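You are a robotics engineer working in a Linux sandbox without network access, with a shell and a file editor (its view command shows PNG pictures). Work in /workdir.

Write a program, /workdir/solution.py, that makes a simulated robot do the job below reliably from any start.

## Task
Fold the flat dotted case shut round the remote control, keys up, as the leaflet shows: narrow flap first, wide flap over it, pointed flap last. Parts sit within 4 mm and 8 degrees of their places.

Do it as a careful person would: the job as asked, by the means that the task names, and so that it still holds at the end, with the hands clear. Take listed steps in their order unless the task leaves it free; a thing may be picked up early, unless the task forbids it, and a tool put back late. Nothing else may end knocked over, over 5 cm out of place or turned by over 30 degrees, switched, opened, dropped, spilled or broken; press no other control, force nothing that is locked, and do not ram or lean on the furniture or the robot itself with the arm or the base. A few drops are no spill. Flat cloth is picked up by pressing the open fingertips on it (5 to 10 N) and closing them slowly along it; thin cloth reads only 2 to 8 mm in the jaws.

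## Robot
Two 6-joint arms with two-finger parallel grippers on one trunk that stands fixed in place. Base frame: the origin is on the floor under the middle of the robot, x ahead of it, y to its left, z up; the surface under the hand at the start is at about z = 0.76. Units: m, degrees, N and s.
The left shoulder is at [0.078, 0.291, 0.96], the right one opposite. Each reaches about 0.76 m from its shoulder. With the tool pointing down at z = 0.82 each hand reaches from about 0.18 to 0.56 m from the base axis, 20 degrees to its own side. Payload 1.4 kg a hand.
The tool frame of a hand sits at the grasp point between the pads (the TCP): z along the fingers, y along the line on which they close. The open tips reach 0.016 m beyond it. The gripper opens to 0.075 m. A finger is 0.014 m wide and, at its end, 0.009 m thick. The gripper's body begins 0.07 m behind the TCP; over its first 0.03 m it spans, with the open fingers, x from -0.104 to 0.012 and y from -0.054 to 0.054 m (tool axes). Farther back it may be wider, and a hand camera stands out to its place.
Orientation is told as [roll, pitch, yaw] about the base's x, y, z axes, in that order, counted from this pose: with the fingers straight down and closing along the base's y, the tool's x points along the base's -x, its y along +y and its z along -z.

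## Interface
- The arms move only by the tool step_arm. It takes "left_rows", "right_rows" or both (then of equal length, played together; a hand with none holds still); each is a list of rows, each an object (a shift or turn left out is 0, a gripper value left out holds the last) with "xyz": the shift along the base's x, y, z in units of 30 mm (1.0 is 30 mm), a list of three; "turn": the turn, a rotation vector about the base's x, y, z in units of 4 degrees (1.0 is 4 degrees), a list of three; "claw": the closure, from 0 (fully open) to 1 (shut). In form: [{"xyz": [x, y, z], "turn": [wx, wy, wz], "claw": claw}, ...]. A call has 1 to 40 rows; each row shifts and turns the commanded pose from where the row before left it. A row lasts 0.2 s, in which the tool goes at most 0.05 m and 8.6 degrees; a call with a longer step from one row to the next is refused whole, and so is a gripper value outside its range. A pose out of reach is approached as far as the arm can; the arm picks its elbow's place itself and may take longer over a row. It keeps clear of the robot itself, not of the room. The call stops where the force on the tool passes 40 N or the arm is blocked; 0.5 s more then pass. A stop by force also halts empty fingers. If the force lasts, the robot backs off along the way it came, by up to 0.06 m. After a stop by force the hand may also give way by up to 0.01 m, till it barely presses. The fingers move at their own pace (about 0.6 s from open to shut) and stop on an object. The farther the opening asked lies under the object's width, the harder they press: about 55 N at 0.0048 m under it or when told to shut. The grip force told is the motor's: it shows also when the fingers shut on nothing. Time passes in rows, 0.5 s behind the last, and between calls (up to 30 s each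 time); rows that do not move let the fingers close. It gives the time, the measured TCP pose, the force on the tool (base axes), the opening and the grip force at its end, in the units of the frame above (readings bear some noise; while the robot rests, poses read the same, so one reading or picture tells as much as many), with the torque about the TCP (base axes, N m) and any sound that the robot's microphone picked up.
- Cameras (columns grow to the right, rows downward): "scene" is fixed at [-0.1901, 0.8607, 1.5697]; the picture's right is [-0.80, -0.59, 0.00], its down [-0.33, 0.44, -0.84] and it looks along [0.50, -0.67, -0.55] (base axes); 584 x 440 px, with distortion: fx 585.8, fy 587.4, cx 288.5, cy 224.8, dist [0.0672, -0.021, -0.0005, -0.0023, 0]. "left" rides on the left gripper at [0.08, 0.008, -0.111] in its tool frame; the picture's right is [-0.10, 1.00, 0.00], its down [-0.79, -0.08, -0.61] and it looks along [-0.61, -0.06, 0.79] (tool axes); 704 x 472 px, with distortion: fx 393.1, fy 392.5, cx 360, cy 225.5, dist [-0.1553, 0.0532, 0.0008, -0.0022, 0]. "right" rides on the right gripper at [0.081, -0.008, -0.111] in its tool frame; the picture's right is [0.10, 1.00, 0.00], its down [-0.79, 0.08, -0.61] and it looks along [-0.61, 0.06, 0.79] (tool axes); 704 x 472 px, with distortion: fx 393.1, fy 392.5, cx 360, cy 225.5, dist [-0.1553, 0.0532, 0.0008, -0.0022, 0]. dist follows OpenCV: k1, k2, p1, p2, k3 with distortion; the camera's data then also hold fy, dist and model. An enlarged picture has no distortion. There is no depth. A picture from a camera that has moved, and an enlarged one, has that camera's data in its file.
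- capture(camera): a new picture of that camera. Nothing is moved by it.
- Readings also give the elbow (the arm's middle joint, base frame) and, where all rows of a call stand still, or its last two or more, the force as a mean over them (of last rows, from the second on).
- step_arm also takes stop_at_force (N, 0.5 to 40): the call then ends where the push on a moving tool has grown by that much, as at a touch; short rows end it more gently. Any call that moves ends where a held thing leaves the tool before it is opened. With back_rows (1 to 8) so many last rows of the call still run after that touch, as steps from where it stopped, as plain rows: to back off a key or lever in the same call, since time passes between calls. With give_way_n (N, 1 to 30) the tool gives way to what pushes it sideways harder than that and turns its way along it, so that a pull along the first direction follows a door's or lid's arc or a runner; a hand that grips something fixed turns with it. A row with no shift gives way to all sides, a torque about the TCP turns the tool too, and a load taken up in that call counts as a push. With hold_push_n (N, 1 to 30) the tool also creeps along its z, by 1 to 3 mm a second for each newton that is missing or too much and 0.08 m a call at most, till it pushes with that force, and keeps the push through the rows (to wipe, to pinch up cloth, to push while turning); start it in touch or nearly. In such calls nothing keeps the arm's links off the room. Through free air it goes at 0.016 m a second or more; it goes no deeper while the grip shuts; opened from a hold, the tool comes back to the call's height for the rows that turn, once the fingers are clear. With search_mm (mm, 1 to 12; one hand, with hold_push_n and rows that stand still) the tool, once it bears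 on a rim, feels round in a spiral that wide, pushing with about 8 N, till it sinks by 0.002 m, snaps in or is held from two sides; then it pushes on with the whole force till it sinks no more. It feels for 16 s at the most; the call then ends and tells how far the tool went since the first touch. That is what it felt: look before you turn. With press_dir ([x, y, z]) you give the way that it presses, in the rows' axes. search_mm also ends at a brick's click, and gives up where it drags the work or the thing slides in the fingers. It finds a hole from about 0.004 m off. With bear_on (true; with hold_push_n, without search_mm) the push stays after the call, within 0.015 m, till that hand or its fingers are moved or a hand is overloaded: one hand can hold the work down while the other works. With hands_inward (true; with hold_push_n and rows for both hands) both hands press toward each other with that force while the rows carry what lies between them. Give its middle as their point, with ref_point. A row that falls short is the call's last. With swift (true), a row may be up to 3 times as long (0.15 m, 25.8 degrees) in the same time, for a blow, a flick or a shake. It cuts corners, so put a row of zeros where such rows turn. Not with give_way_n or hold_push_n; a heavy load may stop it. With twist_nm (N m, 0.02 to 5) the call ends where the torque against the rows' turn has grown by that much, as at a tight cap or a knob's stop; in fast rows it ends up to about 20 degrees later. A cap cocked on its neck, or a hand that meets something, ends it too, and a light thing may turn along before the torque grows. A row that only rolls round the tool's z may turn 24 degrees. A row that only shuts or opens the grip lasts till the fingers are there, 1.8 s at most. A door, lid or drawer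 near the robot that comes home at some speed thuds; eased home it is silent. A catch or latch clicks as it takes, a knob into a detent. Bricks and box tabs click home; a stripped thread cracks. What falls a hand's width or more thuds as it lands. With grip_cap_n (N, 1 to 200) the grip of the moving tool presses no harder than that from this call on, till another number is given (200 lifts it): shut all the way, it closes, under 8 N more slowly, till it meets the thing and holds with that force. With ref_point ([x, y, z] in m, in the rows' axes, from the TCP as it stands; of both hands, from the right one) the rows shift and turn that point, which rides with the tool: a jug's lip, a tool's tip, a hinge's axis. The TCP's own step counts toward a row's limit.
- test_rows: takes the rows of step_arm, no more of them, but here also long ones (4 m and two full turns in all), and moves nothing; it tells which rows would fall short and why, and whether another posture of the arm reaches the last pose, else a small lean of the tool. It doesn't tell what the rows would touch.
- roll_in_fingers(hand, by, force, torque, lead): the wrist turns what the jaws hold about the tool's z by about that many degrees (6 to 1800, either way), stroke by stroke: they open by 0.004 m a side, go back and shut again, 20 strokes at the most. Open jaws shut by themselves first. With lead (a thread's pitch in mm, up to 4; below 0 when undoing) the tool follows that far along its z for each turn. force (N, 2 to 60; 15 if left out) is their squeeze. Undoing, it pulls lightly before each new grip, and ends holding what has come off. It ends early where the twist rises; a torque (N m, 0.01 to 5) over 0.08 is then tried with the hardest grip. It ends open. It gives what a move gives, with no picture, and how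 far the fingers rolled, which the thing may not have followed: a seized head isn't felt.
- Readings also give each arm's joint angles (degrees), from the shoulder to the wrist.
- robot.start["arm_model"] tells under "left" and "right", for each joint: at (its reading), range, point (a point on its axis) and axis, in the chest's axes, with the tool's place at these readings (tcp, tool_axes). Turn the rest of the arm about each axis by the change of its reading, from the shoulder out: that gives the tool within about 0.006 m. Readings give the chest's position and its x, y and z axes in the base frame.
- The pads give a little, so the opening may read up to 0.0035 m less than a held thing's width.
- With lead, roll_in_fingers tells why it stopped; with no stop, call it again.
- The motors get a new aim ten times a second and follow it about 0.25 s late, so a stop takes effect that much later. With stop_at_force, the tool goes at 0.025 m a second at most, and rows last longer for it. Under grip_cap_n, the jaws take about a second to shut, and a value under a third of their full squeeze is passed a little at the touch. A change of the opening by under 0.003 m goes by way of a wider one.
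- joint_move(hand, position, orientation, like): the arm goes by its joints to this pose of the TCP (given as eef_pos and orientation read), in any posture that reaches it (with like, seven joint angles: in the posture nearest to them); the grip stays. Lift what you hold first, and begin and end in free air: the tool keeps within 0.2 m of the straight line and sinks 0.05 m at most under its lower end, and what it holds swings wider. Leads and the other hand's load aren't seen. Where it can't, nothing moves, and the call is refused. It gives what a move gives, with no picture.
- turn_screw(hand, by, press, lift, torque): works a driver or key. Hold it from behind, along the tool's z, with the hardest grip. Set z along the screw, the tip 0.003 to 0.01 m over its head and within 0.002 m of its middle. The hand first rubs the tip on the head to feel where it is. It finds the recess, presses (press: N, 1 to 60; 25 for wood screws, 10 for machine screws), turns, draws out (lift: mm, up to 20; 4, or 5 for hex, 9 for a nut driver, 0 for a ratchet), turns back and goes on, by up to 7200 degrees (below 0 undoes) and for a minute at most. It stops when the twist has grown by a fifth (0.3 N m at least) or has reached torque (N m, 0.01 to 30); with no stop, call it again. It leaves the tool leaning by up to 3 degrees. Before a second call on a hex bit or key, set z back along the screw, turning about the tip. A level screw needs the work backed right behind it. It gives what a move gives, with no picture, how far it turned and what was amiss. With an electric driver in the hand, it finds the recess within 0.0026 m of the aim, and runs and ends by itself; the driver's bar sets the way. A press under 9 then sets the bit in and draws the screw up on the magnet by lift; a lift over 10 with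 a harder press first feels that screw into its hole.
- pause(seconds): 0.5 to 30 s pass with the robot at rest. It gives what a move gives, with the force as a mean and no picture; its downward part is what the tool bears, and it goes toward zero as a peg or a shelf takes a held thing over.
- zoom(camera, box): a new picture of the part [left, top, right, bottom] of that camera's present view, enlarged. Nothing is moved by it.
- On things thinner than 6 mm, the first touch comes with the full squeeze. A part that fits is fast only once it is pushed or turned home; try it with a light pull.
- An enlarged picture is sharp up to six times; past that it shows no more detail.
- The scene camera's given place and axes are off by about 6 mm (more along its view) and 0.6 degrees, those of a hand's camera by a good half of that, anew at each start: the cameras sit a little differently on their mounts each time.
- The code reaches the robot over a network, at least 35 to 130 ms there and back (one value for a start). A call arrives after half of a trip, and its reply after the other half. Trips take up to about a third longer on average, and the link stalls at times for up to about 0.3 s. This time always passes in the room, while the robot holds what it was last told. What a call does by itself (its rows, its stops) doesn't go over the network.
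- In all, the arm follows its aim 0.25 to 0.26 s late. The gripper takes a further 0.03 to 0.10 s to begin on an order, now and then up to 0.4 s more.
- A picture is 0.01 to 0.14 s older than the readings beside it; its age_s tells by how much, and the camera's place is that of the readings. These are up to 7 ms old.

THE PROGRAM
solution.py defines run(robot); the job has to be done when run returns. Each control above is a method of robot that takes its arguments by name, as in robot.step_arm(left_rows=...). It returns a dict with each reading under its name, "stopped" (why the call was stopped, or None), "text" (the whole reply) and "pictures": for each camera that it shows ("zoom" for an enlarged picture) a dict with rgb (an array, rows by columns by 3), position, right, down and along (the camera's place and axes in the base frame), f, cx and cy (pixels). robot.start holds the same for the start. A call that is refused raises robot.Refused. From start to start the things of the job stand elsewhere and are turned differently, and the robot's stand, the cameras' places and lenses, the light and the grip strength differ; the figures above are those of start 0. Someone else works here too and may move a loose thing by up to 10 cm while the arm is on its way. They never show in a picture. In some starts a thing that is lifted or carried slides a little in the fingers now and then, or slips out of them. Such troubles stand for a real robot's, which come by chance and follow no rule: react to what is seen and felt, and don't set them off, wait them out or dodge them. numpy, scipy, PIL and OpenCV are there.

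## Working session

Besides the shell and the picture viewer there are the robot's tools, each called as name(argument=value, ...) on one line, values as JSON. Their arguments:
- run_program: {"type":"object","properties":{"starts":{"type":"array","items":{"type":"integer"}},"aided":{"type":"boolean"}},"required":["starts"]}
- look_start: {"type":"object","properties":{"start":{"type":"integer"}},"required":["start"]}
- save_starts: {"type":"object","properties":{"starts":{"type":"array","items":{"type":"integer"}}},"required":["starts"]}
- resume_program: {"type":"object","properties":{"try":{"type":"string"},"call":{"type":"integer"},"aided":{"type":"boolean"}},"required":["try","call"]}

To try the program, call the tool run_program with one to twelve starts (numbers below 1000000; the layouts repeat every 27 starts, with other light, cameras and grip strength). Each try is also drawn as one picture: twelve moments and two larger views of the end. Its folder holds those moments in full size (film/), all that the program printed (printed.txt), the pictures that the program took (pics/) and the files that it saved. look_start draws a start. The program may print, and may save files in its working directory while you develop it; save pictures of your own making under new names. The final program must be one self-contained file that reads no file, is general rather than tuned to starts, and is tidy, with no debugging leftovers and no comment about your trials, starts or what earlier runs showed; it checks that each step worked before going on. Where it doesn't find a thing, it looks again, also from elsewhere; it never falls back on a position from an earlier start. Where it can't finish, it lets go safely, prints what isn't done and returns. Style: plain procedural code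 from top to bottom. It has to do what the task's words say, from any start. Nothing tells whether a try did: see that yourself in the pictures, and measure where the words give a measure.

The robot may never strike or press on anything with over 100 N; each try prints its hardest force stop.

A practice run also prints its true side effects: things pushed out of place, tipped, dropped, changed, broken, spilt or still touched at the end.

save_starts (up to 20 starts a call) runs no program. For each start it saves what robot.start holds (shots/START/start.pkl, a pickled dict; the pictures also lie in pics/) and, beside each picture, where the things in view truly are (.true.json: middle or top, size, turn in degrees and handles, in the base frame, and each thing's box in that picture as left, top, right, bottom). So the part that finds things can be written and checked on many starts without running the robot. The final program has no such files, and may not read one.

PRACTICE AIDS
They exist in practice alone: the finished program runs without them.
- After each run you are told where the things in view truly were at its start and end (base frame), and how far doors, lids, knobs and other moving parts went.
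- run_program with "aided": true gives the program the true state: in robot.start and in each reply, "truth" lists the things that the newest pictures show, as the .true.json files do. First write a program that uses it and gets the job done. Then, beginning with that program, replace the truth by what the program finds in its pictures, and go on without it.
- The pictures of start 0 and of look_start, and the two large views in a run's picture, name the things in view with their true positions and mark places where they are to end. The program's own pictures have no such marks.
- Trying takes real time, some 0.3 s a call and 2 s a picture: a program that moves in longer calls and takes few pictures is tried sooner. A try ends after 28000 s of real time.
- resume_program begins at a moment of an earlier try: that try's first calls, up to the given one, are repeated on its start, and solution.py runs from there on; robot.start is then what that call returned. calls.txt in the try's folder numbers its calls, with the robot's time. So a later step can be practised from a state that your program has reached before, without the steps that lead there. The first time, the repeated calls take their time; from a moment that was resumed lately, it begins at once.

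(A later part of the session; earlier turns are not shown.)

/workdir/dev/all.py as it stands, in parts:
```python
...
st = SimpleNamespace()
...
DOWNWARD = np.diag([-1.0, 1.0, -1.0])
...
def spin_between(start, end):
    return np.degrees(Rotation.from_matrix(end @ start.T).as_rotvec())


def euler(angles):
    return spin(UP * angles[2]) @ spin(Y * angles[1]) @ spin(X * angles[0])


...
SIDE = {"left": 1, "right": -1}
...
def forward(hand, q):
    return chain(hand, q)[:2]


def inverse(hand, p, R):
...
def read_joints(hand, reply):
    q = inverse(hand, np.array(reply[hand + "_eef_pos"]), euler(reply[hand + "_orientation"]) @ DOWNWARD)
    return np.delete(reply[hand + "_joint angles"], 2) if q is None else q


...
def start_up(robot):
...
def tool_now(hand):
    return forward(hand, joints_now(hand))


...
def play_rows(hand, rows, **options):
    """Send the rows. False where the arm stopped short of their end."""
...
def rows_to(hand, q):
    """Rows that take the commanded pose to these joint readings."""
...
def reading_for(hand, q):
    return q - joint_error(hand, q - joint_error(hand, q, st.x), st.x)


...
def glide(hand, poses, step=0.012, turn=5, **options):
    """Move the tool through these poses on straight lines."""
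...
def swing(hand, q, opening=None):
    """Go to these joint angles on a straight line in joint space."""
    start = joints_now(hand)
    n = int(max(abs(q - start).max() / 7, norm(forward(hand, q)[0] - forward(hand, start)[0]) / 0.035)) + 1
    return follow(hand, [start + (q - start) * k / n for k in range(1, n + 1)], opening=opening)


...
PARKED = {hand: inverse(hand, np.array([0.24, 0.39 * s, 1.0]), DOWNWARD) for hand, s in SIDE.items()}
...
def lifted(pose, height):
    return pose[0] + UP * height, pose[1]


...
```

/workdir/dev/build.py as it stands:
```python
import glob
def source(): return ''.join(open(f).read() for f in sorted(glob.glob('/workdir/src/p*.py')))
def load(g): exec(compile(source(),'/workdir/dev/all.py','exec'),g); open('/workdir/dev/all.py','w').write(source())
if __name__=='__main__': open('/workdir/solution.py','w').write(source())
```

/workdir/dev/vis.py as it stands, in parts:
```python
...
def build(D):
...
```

```bash
cd /workdir && cat > solution.py <<'EOF'
import sys; sys.path.insert(0,'/workdir/dev')
import build,traceback; build.load(globals())
np.set_printoptions(precision=2,suppress=True,linewidth=200)
def settle2(hand,pose,first,gain,dead,log):
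    arm, goal = st.arm[hand], reading_for(hand, inverse(hand, *pose))
    half = (arm.lead[1] - arm.lead[0]) / 2; errs=[]
    for _ in range(6):
        now=read_joints(hand,st.reply); miss=goal-now
        errs.append(norm(tool_now(hand)[0]-pose[0])*1000)
        pull=inverse(hand,*arm.command)-now-arm.lead.mean(0)
        log.append(np.r_[miss,pull])
        if errs[-1]<0.6: break
        way=np.sign(miss)*(abs(miss)>dead)
        play_rows(hand,rows_to(hand,now+arm.lead.mean(0)+way*(np.maximum(pull*way,first*half)+gain*abs(miss)))+[{}])
    return errs
def run(robot):
    start_up(robot); rng=np.random.default_rng(0); f=open('log.txt','w'); L=[]
    for hand in SIDE:
        s=SIDE[hand]
        swing(hand,inverse(hand,np.array([0.4,0.2*s,0.98]),DOWNWARD))
        for k in range(14):
            pose=np.array([0.4,0.15*s,0.93])+rng.uniform(-1,1,3)*[0.04,0.06,0.02],euler(rng.uniform(-1,1,3)*[15,15,30])@DOWNWARD
            pose=pose[0]-X*0.06,pose[1]
            try:
                glide(hand,[lifted(pose,0.03),pose],step=0.008); log=[]
                first,gain=[(0.6,0.8),(0.8,0.8)][k%2]
                e=settle2(hand,pose,first,gain,0.06,log); print(hand[0],first,np.round(e,1),file=f); L.append(np.array(log))
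            except Exception: print(traceback.format_exc(),file=f)
        swing(hand,PARKED[hand]); print(st.arm[hand].lead,file=f)
    import pickle; pickle.dump(L,open('L.pkl','wb'))
EOF
```

```text
(no output)
```

run_program(starts=[11], aided=true)

```text
start 11: the program ran to its end; ended at 261 s after 175 calls; force stops 0; side effects: none; picture: runs/031_start11/film.png
truly, at the start (base frame, m): red dotted remote case middle [0.333, 0.114, 0.762], turned 124.0 degrees; remote control middle [0.494, -0.176, 0.769], turned -137.0 degrees; remote case wide flap middle [0.268, 0.071, 0.78], turned to 13.9 degrees (shut 90.0, open 0.0); remote case wide side middle [0.299, 0.092, 0.765], turned to 12.7 degrees (shut 90.0, open 0.0); remote case narrow flap middle [0.391, 0.153, 0.777], turned to 13.9 degrees (shut 90.0, open 0.0); remote case narrow side middle [0.365, 0.136, 0.764], turned to 13.1 degrees (shut 90.0, open 0.0); remote case head end middle [0.273, 0.204, 0.765], turned to 13.5 degrees (shut 90.0, open 0.0); remote case pointed flap middle [0.252, 0.235, 0.78], turned to 14.0 degrees (shut 90.0, open 0.0); yellow striped lining middle [0.379, -0.494, 0.78]; pressing board middle [0.375, -0.49, 0.768], turned -90.0 degrees; remote case short end middle [0.392, 0.026, 0.765], turned to 14.0 degrees (shut 90.0, open 0.0); leaflet middle [0.582, 0.2, 0.893], turned -85.0 degrees; bed latch middle [0.553, -0.679, 0.83], turned to 0.0 degrees (shut 0.0, open 90.0); presser foot middle [0.661, -0.44, 0.896], slid to 0.0022 (shut 0.0, open 0.011); sewing machine middle [0.663, -0.597, 0.913], turned to -0.0 degrees (shut 0.0, open 48.0); red dotted remote cover middle [0.659, -0.399, 0.831]
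truly, at the end (base frame, m): red dotted remote case middle [0.333, 0.114, 0.762], turned 124.0 degrees; remote control middle [0.494, -0.176, 0.769], turned -137.0 degrees; remote case pointed flap middle [0.252, 0.235, 0.78], turned to 14.0 degrees (shut 90.0, open 0.0); yellow striped lining middle [0.379, -0.494, 0.78]; pressing board middle [0.375, -0.49, 0.768], turned -90.0 degrees; remote case head end middle [0.273, 0.204, 0.765], turned to 13.5 degrees (shut 90.0, open 0.0); remote case narrow flap middle [0.391, 0.153, 0.777], turned to 13.9 degrees (shut 90.0, open 0.0); remote case narrow side middle [0.365, 0.136, 0.764], turned to 13.1 degrees (shut 90.0, open 0.0); remote case wide side middle [0.299, 0.092, 0.765], turned to 12.7 degrees (shut 90.0, open 0.0); remote case wide flap middle [0.268, 0.071, 0.78], turned to 13.9 degrees (shut 90.0, open 0.0); leaflet middle [0.582, 0.2, 0.893], turned -85.0 degrees; presser foot middle [0.661, -0.44, 0.896], slid to 0.0022 (shut 0.0, open 0.011); red dotted remote cover middle [0.659, -0.399, 0.831]
truly, parts that move: remote case wide flap turns from 90 (shut) to 0 (open) degrees: 13.9 at the start, 13.9 to 13.9 on the way, 13.9 at the end; remote case wide side turns from 90 (shut) to 0 (open) degrees: 12.7 at the start, 12.7 to 12.7 on the way, 12.7 at the end; remote case narrow flap turns from 90 (shut) to 0 (open) degrees: 13.9 at the start, 13.9 to 13.9 on the way, 13.9 at the end; remote case narrow side turns from 90 (shut) to 0 (open) degrees: 13.1 at the start, 13.1 to 13.1 on the way, 13.1 at the end; remote case head end turns from 90 (shut) to 0 (open) degrees: 13.5 at the start, 13.5 to 13.5 on the way, 13.5 at the end; remote case pointed flap turns from 90 (shut) to 0 (open) degrees: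 14 at the start, 14 to 14 on the way, 14 at the end; remote case short end turns from 90 (shut) to 0 (open) degrees: 14 at the start, 14 to 14 on the way, 14 at the end; bed latch turns from 0 (shut) to 90 (open) degrees: 0 at the start, 0 to 0 on the way, 0 at the end
```

```bash
cd /workdir && cat runs/031*/log.txt; python3 -c "
import pickle,glob,numpy as np
np.set_printoptions(precision=2,suppress=True,linewidth=200)
L=pickle.load(open(glob.glob('runs/031*/L.pkl')[0],'rb'))
for l in L[2:8]: print(l)
"
```

```text
l 0.6 [3.6 3.7 0.5]
l 0.8 [1.8 1.  0.4]
l 0.6 [2.  1.7 0.9 0.9 0.9 1.7]
l 0.8 [1.  2.8 1.1 1.2 0.5]
l 0.6 [15.2  7.5  6.1  3.7  3.3  2.8]
l 0.8 [7.6 6.5 0.6 8.  4.6 1.1]
l 0.6 [7.1 5.7 0.8 0.6]
l 0.8 [9.2 4.5 1.2 0.3]
l 0.6 [ 7.8  5.4  1.  15.7  3.8  4.4]
l 0.8 [8.7 5.3 1.3 1.2 5.9 5.3]
l 0.6 [7.4 6.7 1.  6.  5.2 1.8]
l 0.8 [ 7.7  5.   1.1  1.3  0.8 13.1]
l 0.6 [ 7.5  6.3  0.6  1.4 21.3  4.5]
l 0.8 [ 9.7  5.3  1.2  0.8 28.  24.4]
[[ 0.2  -0.62 -0.51  0.34  0.33  0.12]
 [ 0.29  1.45 -0.18  0.38  0.7   0.44]]
r 0.6 [2.7 2.7 0.7 3.  1.9 1.2]
r 0.8 [28.4 14.8 11.7  8.6  5.6  4.7]
r 0.6 [5.6 5.6 3.8 2.1 1.  0.9]
r 0.8 [5.5 4.9 2.7 0.9 0.2]
r 0.6 [20.9  4.   3.4  1.8  1.4  1.5]
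r 0.8 [48.4 38.5 36.2 31.3 28.2 26.2]
r 0.6 [2.1 1.8 0.4]
r 0.8 [2.8 2.1 1.9 0.8 0.7 1.9]
r 0.6 [1.8 1.5 1.7 1.6 1.6 1.1]
r 0.8 [1.4 1.3 1.4 1.3 0.9 1. ]
r 0.6 [1.7 1.6 1.4 1.7 1.2 1.2]
r 0.8 [2.3 2.  1.8 0.7 0.8 1.2]
r 0.6 [2.2 1.1 1.2 0.8 1.3 1. ]
r 0.8 [1.9 1.5 1.6 0.5]
[[ 0.01 -0.88 -0.55 -0.03 -0.24  0.07]
 [ 0.32  0.11  0.38  0.26  0.51  0.49]]
[[ 0.08 -0.17 -0.14  0.1  -0.16 -0.04 -0.14  0.55  0.32 -0.23 -0.38  0.32]
 [-0.04 -0.1  -0.17 -0.08 -0.2  -0.04  0.06 -0.47 -0.39  0.09 -0.54 -0.  ]
 [-0.04  0.04 -0.25  0.24  0.07 -0.1   0.   -0.41 -0.61  0.07 -0.44 -0.05]
 [-0.06 -0.03 -0.13  0.01  0.01  0.11 -0.02 -0.07 -0.69  0.15  0.15 -0.09]
 [-0.07  0.04  0.07  0.1   0.05  0.06 -0.01  0.08 -0.59  0.09  0.04  0.25]
 [ 0.06 -0.09 -0.29  0.07  0.04 -0.17 -0.05 -0.14 -0.05  0.24 -0.02  0.07]]
[[-0.21 -0.26  0.24 -0.2  -0.17 -0.48 -0.38  0.45  0.63 -0.49  0.11 -0.06]
 [-0.17 -0.06 -0.46  0.22 -0.12 -0.44 -0.51 -0.52  0.12 -0.23 -0.28 -0.58]
 [ 0.11 -0.09 -0.02 -0.07 -0.03  0.24 -0.36 -0.6  -0.29  0.16 -0.28 -0.26]
 [-0.22 -0.07  0.14 -0.07  0.   -0.01 -0.06 -0.65  0.16 -0.32  0.03  0.18]
 [-0.05 -0.03  0.08  0.04 -0.04  0.06 -0.19 -0.67  0.41 -0.27 -0.05  0.07]]
[[ 1.31  5.27 -3.98  2.67  3.99  1.72  0.04  0.11  0.06 -0.02  0.04  0.11]
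 [ 0.79  3.48 -3.55  2.36  2.43  1.01  0.04  0.11  0.06 -0.02  0.04  0.11]
 [ 0.55  3.16 -3.47  2.37  1.88  0.72  0.04  0.11  0.06 -0.02  0.04  0.11]
 [ 0.59  2.35 -2.7   2.01  1.67  0.76  0.04  0.11  0.06 -0.02  0.04  0.11]
 [ 0.17  2.31 -2.73  2.03  0.72  0.41  0.19  2.23 -2.46  1.83  0.53  0.43]
 [ 0.16  1.83 -2.65  1.96  0.59  0.4   0.31  3.59 -4.57  3.38  0.98  0.75]]
[[ 0.46  3.61 -5.53  4.36  1.79  0.83  0.68  4.19 -5.02  3.96  1.49  0.47]
 [ 0.17  0.69 -2.19  1.53  0.87  0.61  0.76  4.16 -6.1   4.62  2.    0.92]
 [ 0.06  0.03  0.   -0.1   0.28  0.49  0.78  4.05 -5.66  4.21  2.1   1.28]
 [-0.06  2.6  -4.87  4.02 -0.01 -0.25  0.71  2.57 -4.87  3.82  2.04  0.93]
 [ 0.45  2.2  -2.12  1.46  1.34  0.61  0.29  4.25 -6.02  4.48  1.35  0.47]
 [ 0.34  0.39 -0.26  0.25  0.97  0.58  0.53  4.19 -5.86  4.44  2.05  0.93]]
[[ 1.19  2.74 -4.04  2.81  1.92  0.98  0.9   3.38 -3.59  2.47  1.68  0.69]
 [ 0.48  0.54 -1.81  1.12  0.89  0.49  1.14  3.37 -4.6   3.03  2.18  0.98]
 [ 0.18  0.44 -0.59  0.48  0.54  0.29  1.23  3.71 -4.82  3.28  2.55  1.17]
 [-0.05 -0.01  0.05  0.05  0.07  0.06  1.15  3.61 -4.65  3.24  2.51  1.17]]
[[-0.2   3.43 -5.47  4.25  0.87  0.75 -0.01  4.13 -5.09  3.98  0.93  0.86]
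 [-0.01  0.89 -1.91  1.32  0.16  0.16 -0.08  4.34 -5.9   4.44  0.91  0.87]
 [-0.01  0.35 -0.7   0.73  0.1   0.16  0.    4.51 -6.22  4.91  0.98  0.99]
 [-0.06 -0.2   0.21 -0.26 -0.08 -0.18 -0.05  4.23 -5.87  4.5   0.87  0.79]]
```

```bash
cd /workdir && ls runs/031*; sed -n 18,40p runs/031*/calls.txt | cut -c1-260; grep -h ' ! ' runs/0[12]*/log.txt | sed 's/[0-9.]\+/N/g' | sort | uniq -c | sort -rn | head -12 | cut -c1-420
```

```text
L.pkl
calls.txt
film
film.png
log.txt
pics
printed.txt
solution.py
18 33.3 s step_arm
19 34.3 s step_arm
20 37.0 s step_arm
21 37.8 s step_arm
22 38.6 s step_arm
23 39.4 s step_arm
24 40.5 s step_arm
25 41.5 s step_arm
26 42.5 s step_arm
27 45.3 s step_arm
28 46.4 s step_arm
29 47.4 s step_arm
30 48.4 s step_arm
31 49.4 s step_arm
32 50.5 s step_arm
33 51.5 s step_arm
34 55.8 s step_arm
35 56.8 s step_arm
36 57.8 s step_arm
37 58.8 s step_arm
38 62.9 s step_arm
39 63.9 s step_arm
40 64.9 s step_arm
```

```bash
cd /workdir && python3 - <<'EOF'
s=open('solution.py').read()
s=s.replace("    start_up(robot); rng=np.random.default_rng(0); f=open('log.txt','w'); L=[]","""    f=open('log.txt','w')
    class W:
        start=robot.start; Refused=robot.Refused
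        def step_arm(s,**k):
            r=robot.step_arm(**k); ex=[l for l in r['text'].split('\\n') if not l.startswith(('time_s','left_','right_','chest')) and l.strip()]
            if ex or r['stopped']: print('   !',r['stopped'],ex,file=f)
            return r
    start_up(W()); rng=np.random.default_rng(0); L=[]""")
s=s.replace("range(14)","range(7)").replace("print(hand[0],first,np.round(e,1),file=f)","print(hand[0],first,np.round(e,1),pose[0],inverse(hand,*pose),file=f)")
open('solution.py','w').write(s)
EOF
```

```text
(no output)
```

run_program(starts=[11], aided=true)

```text
start 11: the program ran to its end; ended at 146 s after 97 calls; force stops 0; side effects: none; picture: runs/032_start11/film.png
truly, at the start (base frame, m): red dotted remote case middle [0.333, 0.114, 0.762], turned 124.0 degrees; remote control middle [0.494, -0.176, 0.769], turned -137.0 degrees; remote case wide flap middle [0.268, 0.071, 0.78], turned to 13.9 degrees (shut 90.0, open 0.0); remote case wide side middle [0.299, 0.092, 0.765], turned to 12.7 degrees (shut 90.0, open 0.0); remote case narrow flap middle [0.391, 0.153, 0.777], turned to 13.9 degrees (shut 90.0, open 0.0); remote case narrow side middle [0.365, 0.136, 0.764], turned to 13.1 degrees (shut 90.0, open 0.0); remote case head end middle [0.273, 0.204, 0.765], turned to 13.5 degrees (shut 90.0, open 0.0); remote case pointed flap middle [0.252, 0.235, 0.78], turned to 14.0 degrees (shut 90.0, open 0.0); yellow striped lining middle [0.379, -0.494, 0.78]; pressing board middle [0.375, -0.49, 0.768], turned -90.0 degrees; remote case short end middle [0.392, 0.026, 0.765], turned to 14.0 degrees (shut 90.0, open 0.0); leaflet middle [0.582, 0.2, 0.893], turned -85.0 degrees; bed latch middle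 [0.553, -0.679, 0.83], turned to 0.0 degrees (shut 0.0, open 90.0); presser foot middle [0.661, -0.44, 0.896], slid to 0.0022 (shut 0.0, open 0.011); sewing machine middle [0.663, -0.597, 0.913], turned to -0.0 degrees (shut 0.0, open 48.0); red dotted remote cover middle [0.659, -0.399, 0.831]
truly, at the end (base frame, m): red dotted remote case middle [0.333, 0.114, 0.762], turned 124.0 degrees; remote control middle [0.494, -0.176, 0.769], turned -137.0 degrees; remote case pointed flap middle [0.252, 0.235, 0.78], turned to 14.0 degrees (shut 90.0, open 0.0); yellow striped lining middle [0.379, -0.494, 0.78]; pressing board middle [0.375, -0.49, 0.768], turned -90.0 degrees; remote case head end middle [0.273, 0.204, 0.765], turned to 13.5 degrees (shut 90.0, open 0.0); remote case narrow flap middle [0.391, 0.153, 0.777], turned to 13.9 degrees (shut 90.0, open 0.0); remote case narrow side middle [0.365, 0.136, 0.764], turned to 13.1 degrees (shut 90.0, open 0.0); remote case wide side middle [0.299, 0.092, 0.765], turned to 12.7 degrees (shut 90.0, open 0.0); remote case wide flap middle [0.268, 0.071, 0.78], turned to 13.9 degrees (shut 90.0, open 0.0); leaflet middle [0.582, 0.2, 0.893], turned -85.0 degrees; presser foot middle [0.661, -0.44, 0.896], slid to 0.0022 (shut 0.0, open 0.011); red dotted remote cover middle [0.659, -0.399, 0.831]
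truly, parts that move: remote case wide flap turns from 90 (shut) to 0 (open) degrees: 13.9 at the start, 13.9 to 13.9 on the way, 13.9 at the end; remote case wide side turns from 90 (shut) to 0 (open) degrees: 12.7 at the start, 12.7 to 12.7 on the way, 12.7 at the end; remote case narrow flap turns from 90 (shut) to 0 (open) degrees: 13.9 at the start, 13.9 to 13.9 on the way, 13.9 at the end; remote case narrow side turns from 90 (shut) to 0 (open) degrees: 13.1 at the start, 13.1 to 13.1 on the way, 13.1 at the end; remote case head end turns from 90 (shut) to 0 (open) degrees: 13.5 at the start, 13.5 to 13.5 on the way, 13.5 at the end; remote case pointed flap turns from 90 (shut) to 0 (open) degrees: 14 at the start, 14 to 14 on the way, 14 at the end; remote case short end turns from 90 (shut) to 0 (open) degrees: 14 at the start, 14 to 14 on the way, 14 at the end; bed latch turns from 0 (shut) to 90 (open) degrees: 0 at the start, 0 to 0 on the way, 0 at the end
```

```bash
cd /workdir && cut -c1-520 runs/032*/log.txt | awk '!s[$0]++' | head -40
```

```text
   ! None ["left joints allow a turn about the tool's z of: [140.0, -100.0]"]
   ! None ["left joints allow a turn about the tool's z of: [170.0, -70.0]"]
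l 0.6 [3.9 3.  0.9 1.4 2.1 1.9] [0.35 0.12 0.91] [ 18.18  19.56 100.69  56.46  73.08  44.63]
   ! None ["left joints allow a turn about the tool's z of: [120.0, -120.0]"]
l 0.8 [2.7 3.2 1.  1.2 1.3 0.9] [0.35 0.18 0.93] [ 29.87  27.97  83.97  77.54 103.05   0.04]
   ! None ["left joints allow a turn about the tool's z of: [150.0, -90.0]"]
l 0.6 [1.6 4.2 1.4 1.7 1.4 2.2] [0.37 0.09 0.94] [24.6  35.75 69.99 79.5  76.39 27.39]
   ! None ["left joints allow a turn about the tool's z of: [160.0, -90.0]"]
l 0.8 [1.8 1.4 1.6 1.2 0.7 0.6] [0.32 0.14 0.91] [ 20.47  16.31 103.5   59.05  77.69  29.93]
   ! None ['left hand out of reach, approached as far as the arm can: row 10 (row 10: joint 4 at its end (1 is at the shoulder); short by 0.009 m and 3.0 degrees)', "left joints allow a turn about the tool's z of: [20.0, -80.0]"]
   ! None ['left hand out of reach, approached as far as the arm can: row 1 (row 1: joint 4 at its end (1 is at the shoulder); short by 0.006 m and 3.0 degrees)', "left joints allow a turn about the tool's z of: [160.0, -80.0]"]
   ! None ['left hand out of reach, approached as far as the arm can: row 1 (row 1: joint 4 at its end (1 is at the shoulder); short by 0.004 m and 2.0 degrees)', "left joints allow a turn about the tool's z of: [160.0, -80.0]"]
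   ! None ["left joints allow a turn about the tool's z of: [160.0, -80.0]"]
l 0.6 [15.6  8.2  6.3  4.6  3.6  2.9] [0.35 0.14 0.95] [28.89 34.5  69.18 89.59 97.98 38.14]
l 0.8 [ 5.6  5.4  1.1  1.3 17.9 17.2] [0.36 0.14 0.92] [29.62 27.47 85.5  69.85 96.07 18.33]
   ! None ["left joints allow a turn about the tool's z of: [130.0, -120.0]"]
   ! None ["left joints allow a turn about the tool's z of: [130.0, -110.0]"]
l 0.6 [ 4.9  5.   0.8 10.4  6.2  5.1] [0.34 0.2  0.95] [16.9  16.91 93.04 71.72 85.53  6.23]
   ! None ["left joints allow a turn about the tool's z of: [100.0, -160.0]"]
[[-0.03 -0.62 -0.52 -0.07 -0.03  0.07]
 [ 0.15  0.73  0.16  0.23  0.38  0.19]]
   ! None ["right joints allow a turn about the tool's z of: [100.0, -140.0]"]
   ! None ["right joints allow a turn about the tool's z of: [110.0, -130.0]"]
r 0.6 [2.8 2.4 1.6 1.9 1.1 1.8] [ 0.35 -0.17  0.93] [ 17.72  10.5  105.54  53.81  79.94  10.38]
   ! None ["right joints allow a turn about the tool's z of: [60.0, -180.0]"]
r 0.8 [1.9 4.5 0.7 2.9 2.4 1.7] [ 0.31 -0.11  0.94] [28.56 25.93 84.86 82.12 85.35 53.75]
   ! None ["right joints allow a turn about the tool's z of: [80.0, -170.0]"]
   ! None ["right joints allow a turn about the tool's z of: [70.0, -170.0]"]
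r 0.6 [5.2 5.9 0.6] [ 0.33 -0.19  0.93] [ 15.5    0.5  115.79  51.78  88.82  41.87]
r 0.8 [3.7 5.4 3.1 1.6 2.4 2.6] [ 0.33 -0.19  0.91] [ 20.45  10.27 107.89  55.47  88.69  10.07]
r 0.6 [2.1 4.7 1.9 1.9 2.4 2.9] [ 0.32 -0.1   0.92] [ 41.54  28.86  82.59  75.55 100.32  16.14]
r 0.8 [3.  4.5 3.2 1.7 2.5 1. ] [ 0.34 -0.1   0.93] [36.61 29.84 78.94 75.07 91.79  6.89]
r 0.6 [3.8 2.7 2.1 1.6 2.5 2.1] [ 0.38 -0.15  0.94] [23.83 27.81 79.04 74.03 89.97  6.68]
   ! None ["right joints allow a turn about the tool's z of: [150.0, -100.0]"]
[[-0.05 -0.62 -0.52  0.19 -0.07  0.13]
 [ 0.3   0.94 -0.18  0.5   0.36  0.54]]
```

```bash
cd /workdir && python3 - <<'EOF'
exec(open('/workdir/dev/ld.py').read())
np.set_printoptions(precision=3,suppress=True,linewidth=200)
for run in ['030_start10','030_start11','030_start12']:
  for h in SIDE:
    D=[];Pp=[];Rr=[];Cc=[]
    for f in sorted(glob.glob(f'runs/{run}/p*.pkl')):
        d=pickle.load(open(f,'rb')); r=d['reply']
        if d['name']!=h: continue
        qj=np.delete(r[h+'_joint angles'],2); D.append(read_joints(h,r)-qj)
        p,R=forward(h,qj); Pp.append((p-r[h+'_eef_pos'])*1000); Rr.append(spin_between(R,euler(r[h+'_orientation'])@DOWNWARD))
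        ax=np.array([d['pic'][k] for k in('right','down','along')]).T
        Cc.append([np.r_[(d['pic']['position']-pp)@RR*1000,Rotation.from_matrix(RR.T@ax).as_euler('zyx',degrees=True)] for pp,RR in((p,R),forward(h,read_joints(h,r)))])
    print(run,h,'dq',np.mean(D,0),np.std(D,0),'dp',np.mean(Pp,0),np.std(Pp,0),'dR',np.std(Rr,0)); print('    cam in tool std: by joints',np.std(Cc,0)[0],'by pose',np.std(Cc,0)[1])
EOF
```

```text
030_start10 left dq [-0.007 -0.002  0.009  0.002 -0.014 -0.009] [0.027 0.049 0.089 0.066 0.043 0.042] dp [ 0.03  -0.037  0.012] [0.177 0.179 0.237] dR [0.04  0.036 0.048]
    cam in tool std: by joints [0.353 0.398 0.213 0.052 0.045 0.061] by pose [0.301 0.428 0.193 0.041 0.046 0.061]
030_start10 right dq [ 0.007 -0.007  0.026 -0.024  0.017  0.009] [0.037 0.05  0.077 0.064 0.045 0.032] dp [ 0.018 -0.01   0.049] [0.254 0.3   0.255] dR [0.041 0.055 0.037]
    cam in tool std: by joints [0.959 0.589 0.386 0.052 0.046 0.055] by pose [0.99  0.61  0.278 0.045 0.04  0.046]
030_start11 left dq [-0.011  0.016 -0.025  0.017 -0.015 -0.009] [0.041 0.054 0.086 0.062 0.05  0.047] dp [-0.051  0.016 -0.003] [0.247 0.229 0.347] dR [0.053 0.045 0.051]
    cam in tool std: by joints [0.329 0.182 0.312 0.046 0.088 0.058] by pose [0.232 0.279 0.155 0.056 0.07  0.052]
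030_start11 right dq [-0.007 -0.01   0.017 -0.011 -0.003 -0.007] [0.034 0.042 0.059 0.057 0.037 0.051] dp [-0.002  0.044  0.019] [0.23  0.167 0.225] dR [0.037 0.042 0.054]
    cam in tool std: by joints [0.497 0.581 0.228 0.055 0.048 0.069] by pose [0.523 0.619 0.236 0.039 0.038 0.054]
030_start12 left dq [ 0.     0.003 -0.003  0.003  0.007  0.016] [0.039 0.039 0.055 0.055 0.029 0.041] dp [-0.005 -0.036  0.004] [0.241 0.212 0.176] dR [0.035 0.049 0.058]
    cam in tool std: by joints [0.303 0.389 0.201 0.066 0.052 0.095] by pose [0.251 0.352 0.161 0.048 0.053 0.091]
030_start12 right dq [ 0.003 -0.009 -0.004  0.004 -0.013 -0.003] [0.028 0.082 0.143 0.099 0.043 0.039] dp [ 0.066 -0.033 -0.058] [0.201 0.246 0.263] dR [0.042 0.061 0.039]
    cam in tool std: by joints [0.792 0.761 0.351 0.058 0.069 0.059] by pose [0.714 0.787 0.257 0.041 0.046 0.047]
```

```bash
cd /workdir && python3 -c "
import pickle,glob,numpy as np
np.set_printoptions(precision=2,suppress=True,linewidth=200)
L=pickle.load(open(glob.glob('runs/032*/L.pkl')[0],'rb'))
for l in L[7:14]:
    print('miss j1,j2,j3,j4 | pull');print(np.c_[l[:,:4],l[:,6:10]])
"
```

```text
miss j1,j2,j3,j4 | pull
[[ 0.02 -0.4  -0.17  0.2   0.24  0.33  0.37 -0.19]
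 [ 0.16 -0.38 -0.08  0.08  0.14 -0.69 -0.34  0.25]
 [ 0.15 -0.23 -0.03 -0.12  0.25 -0.84 -0.36  0.12]
 [ 0.15  0.15  0.05  0.22  0.37 -0.64  0.08  0.04]
 [-0.09 -0.2   0.01  0.04  0.25  0.15 -0.05  0.2 ]
 [ 0.24 -0.21 -0.02  0.04  0.13 -0.55 -0.03  0.  ]]
miss j1,j2,j3,j4 | pull
[[ 0.13  0.76 -1.14  1.26  0.33  1.34 -0.58  0.85]
 [ 0.07 -0.01 -0.96  0.51  0.38  1.17 -1.31  1.11]
 [ 0.09  0.1  -0.19  0.03  0.45  0.11 -1.31  1.04]
 [-0.09  0.02 -0.07  0.86  0.35  0.56 -1.35  0.83]
 [ 0.16  0.32 -0.08  0.59 -0.01  0.3  -1.41  1.26]
 [ 0.19  0.25  0.    0.16  0.35  0.75 -1.4   1.3 ]]
miss j1,j2,j3,j4 | pull
[[ 0.55  0.3  -1.3   1.73  0.25  0.96 -0.81  1.39]
 [ 0.25 -0.14 -1.    0.68  0.39  0.76 -1.54  1.72]
 [-0.05  0.05  0.   -0.02  0.29 -0.37 -1.34  1.57]]
miss j1,j2,j3,j4 | pull
[[ 0.33  0.22 -1.06  1.21  0.46  0.93 -0.62  0.93]
 [-0.13 -0.06 -1.    0.57  0.27  0.82 -1.41  1.26]
 [-0.02  0.33  0.32 -0.25 -0.17 -0.26 -0.89  0.9 ]
 [ 0.02  0.25 -0.49  0.9   0.05  0.8  -0.31  0.83]
 [-0.03 -0.03 -0.51  0.7  -0.05  0.71 -0.72  1.36]
 [ 0.01 -0.   -0.5   0.26  0.03  0.03 -1.12  1.47]]
miss j1,j2,j3,j4 | pull
[[ 0.05  0.53 -1.08  1.16  0.26  1.23 -0.71  0.95]
 [ 0.1  -0.27 -0.73  0.4   0.04  0.86 -1.22  1.12]
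 [ 0.11 -0.    0.44 -0.45  0.23 -0.44 -0.64  0.59]
 [ 0.04  0.03 -0.32  0.63  0.24  0.03 -0.25  0.66]
 [ 0.13  0.02 -0.55  0.48  0.09 -0.01 -0.75  1.01]
 [ 0.18 -0.02 -0.54  0.21  0.28 -0.04 -1.17  1.13]]
miss j1,j2,j3,j4 | pull
[[ 0.32  0.32 -0.93  1.02  0.06  1.1  -0.62  0.93]
 [ 0.18 -0.14 -0.79  0.32  0.27  0.9  -1.23  1.04]
 [ 0.11  0.24  0.42 -0.19  0.33 -0.43 -0.66  0.79]
 [-0.02  0.26 -0.59  0.87  0.29  0.91 -0.52  0.83]
 [ 0.13 -0.09 -0.46  0.41  0.16  0.77 -0.87  1.07]
 [ 0.15  0.03 -0.2   0.06  0.28 -0.65 -0.98  1.05]]
miss j1,j2,j3,j4 | pull
[[ 0.07 -0.18 -0.13  0.92 -0.12  0.71  0.06  0.83]
 [-0.08 -0.3  -0.12  0.33  0.01 -0.77 -0.21  0.97]
 [ 0.11 -0.25 -0.1   0.26  0.02 -0.96 -0.28  1.17]
 [-0.02 -0.07 -0.06 -0.29  0.07 -0.98 -0.32  0.83]
 [ 0.03  0.21 -0.05  0.62  0.04 -0.76 -0.37  0.62]
 [ 0.17  0.14 -0.08  0.53  0.14  0.6  -0.02  1.03]]
```

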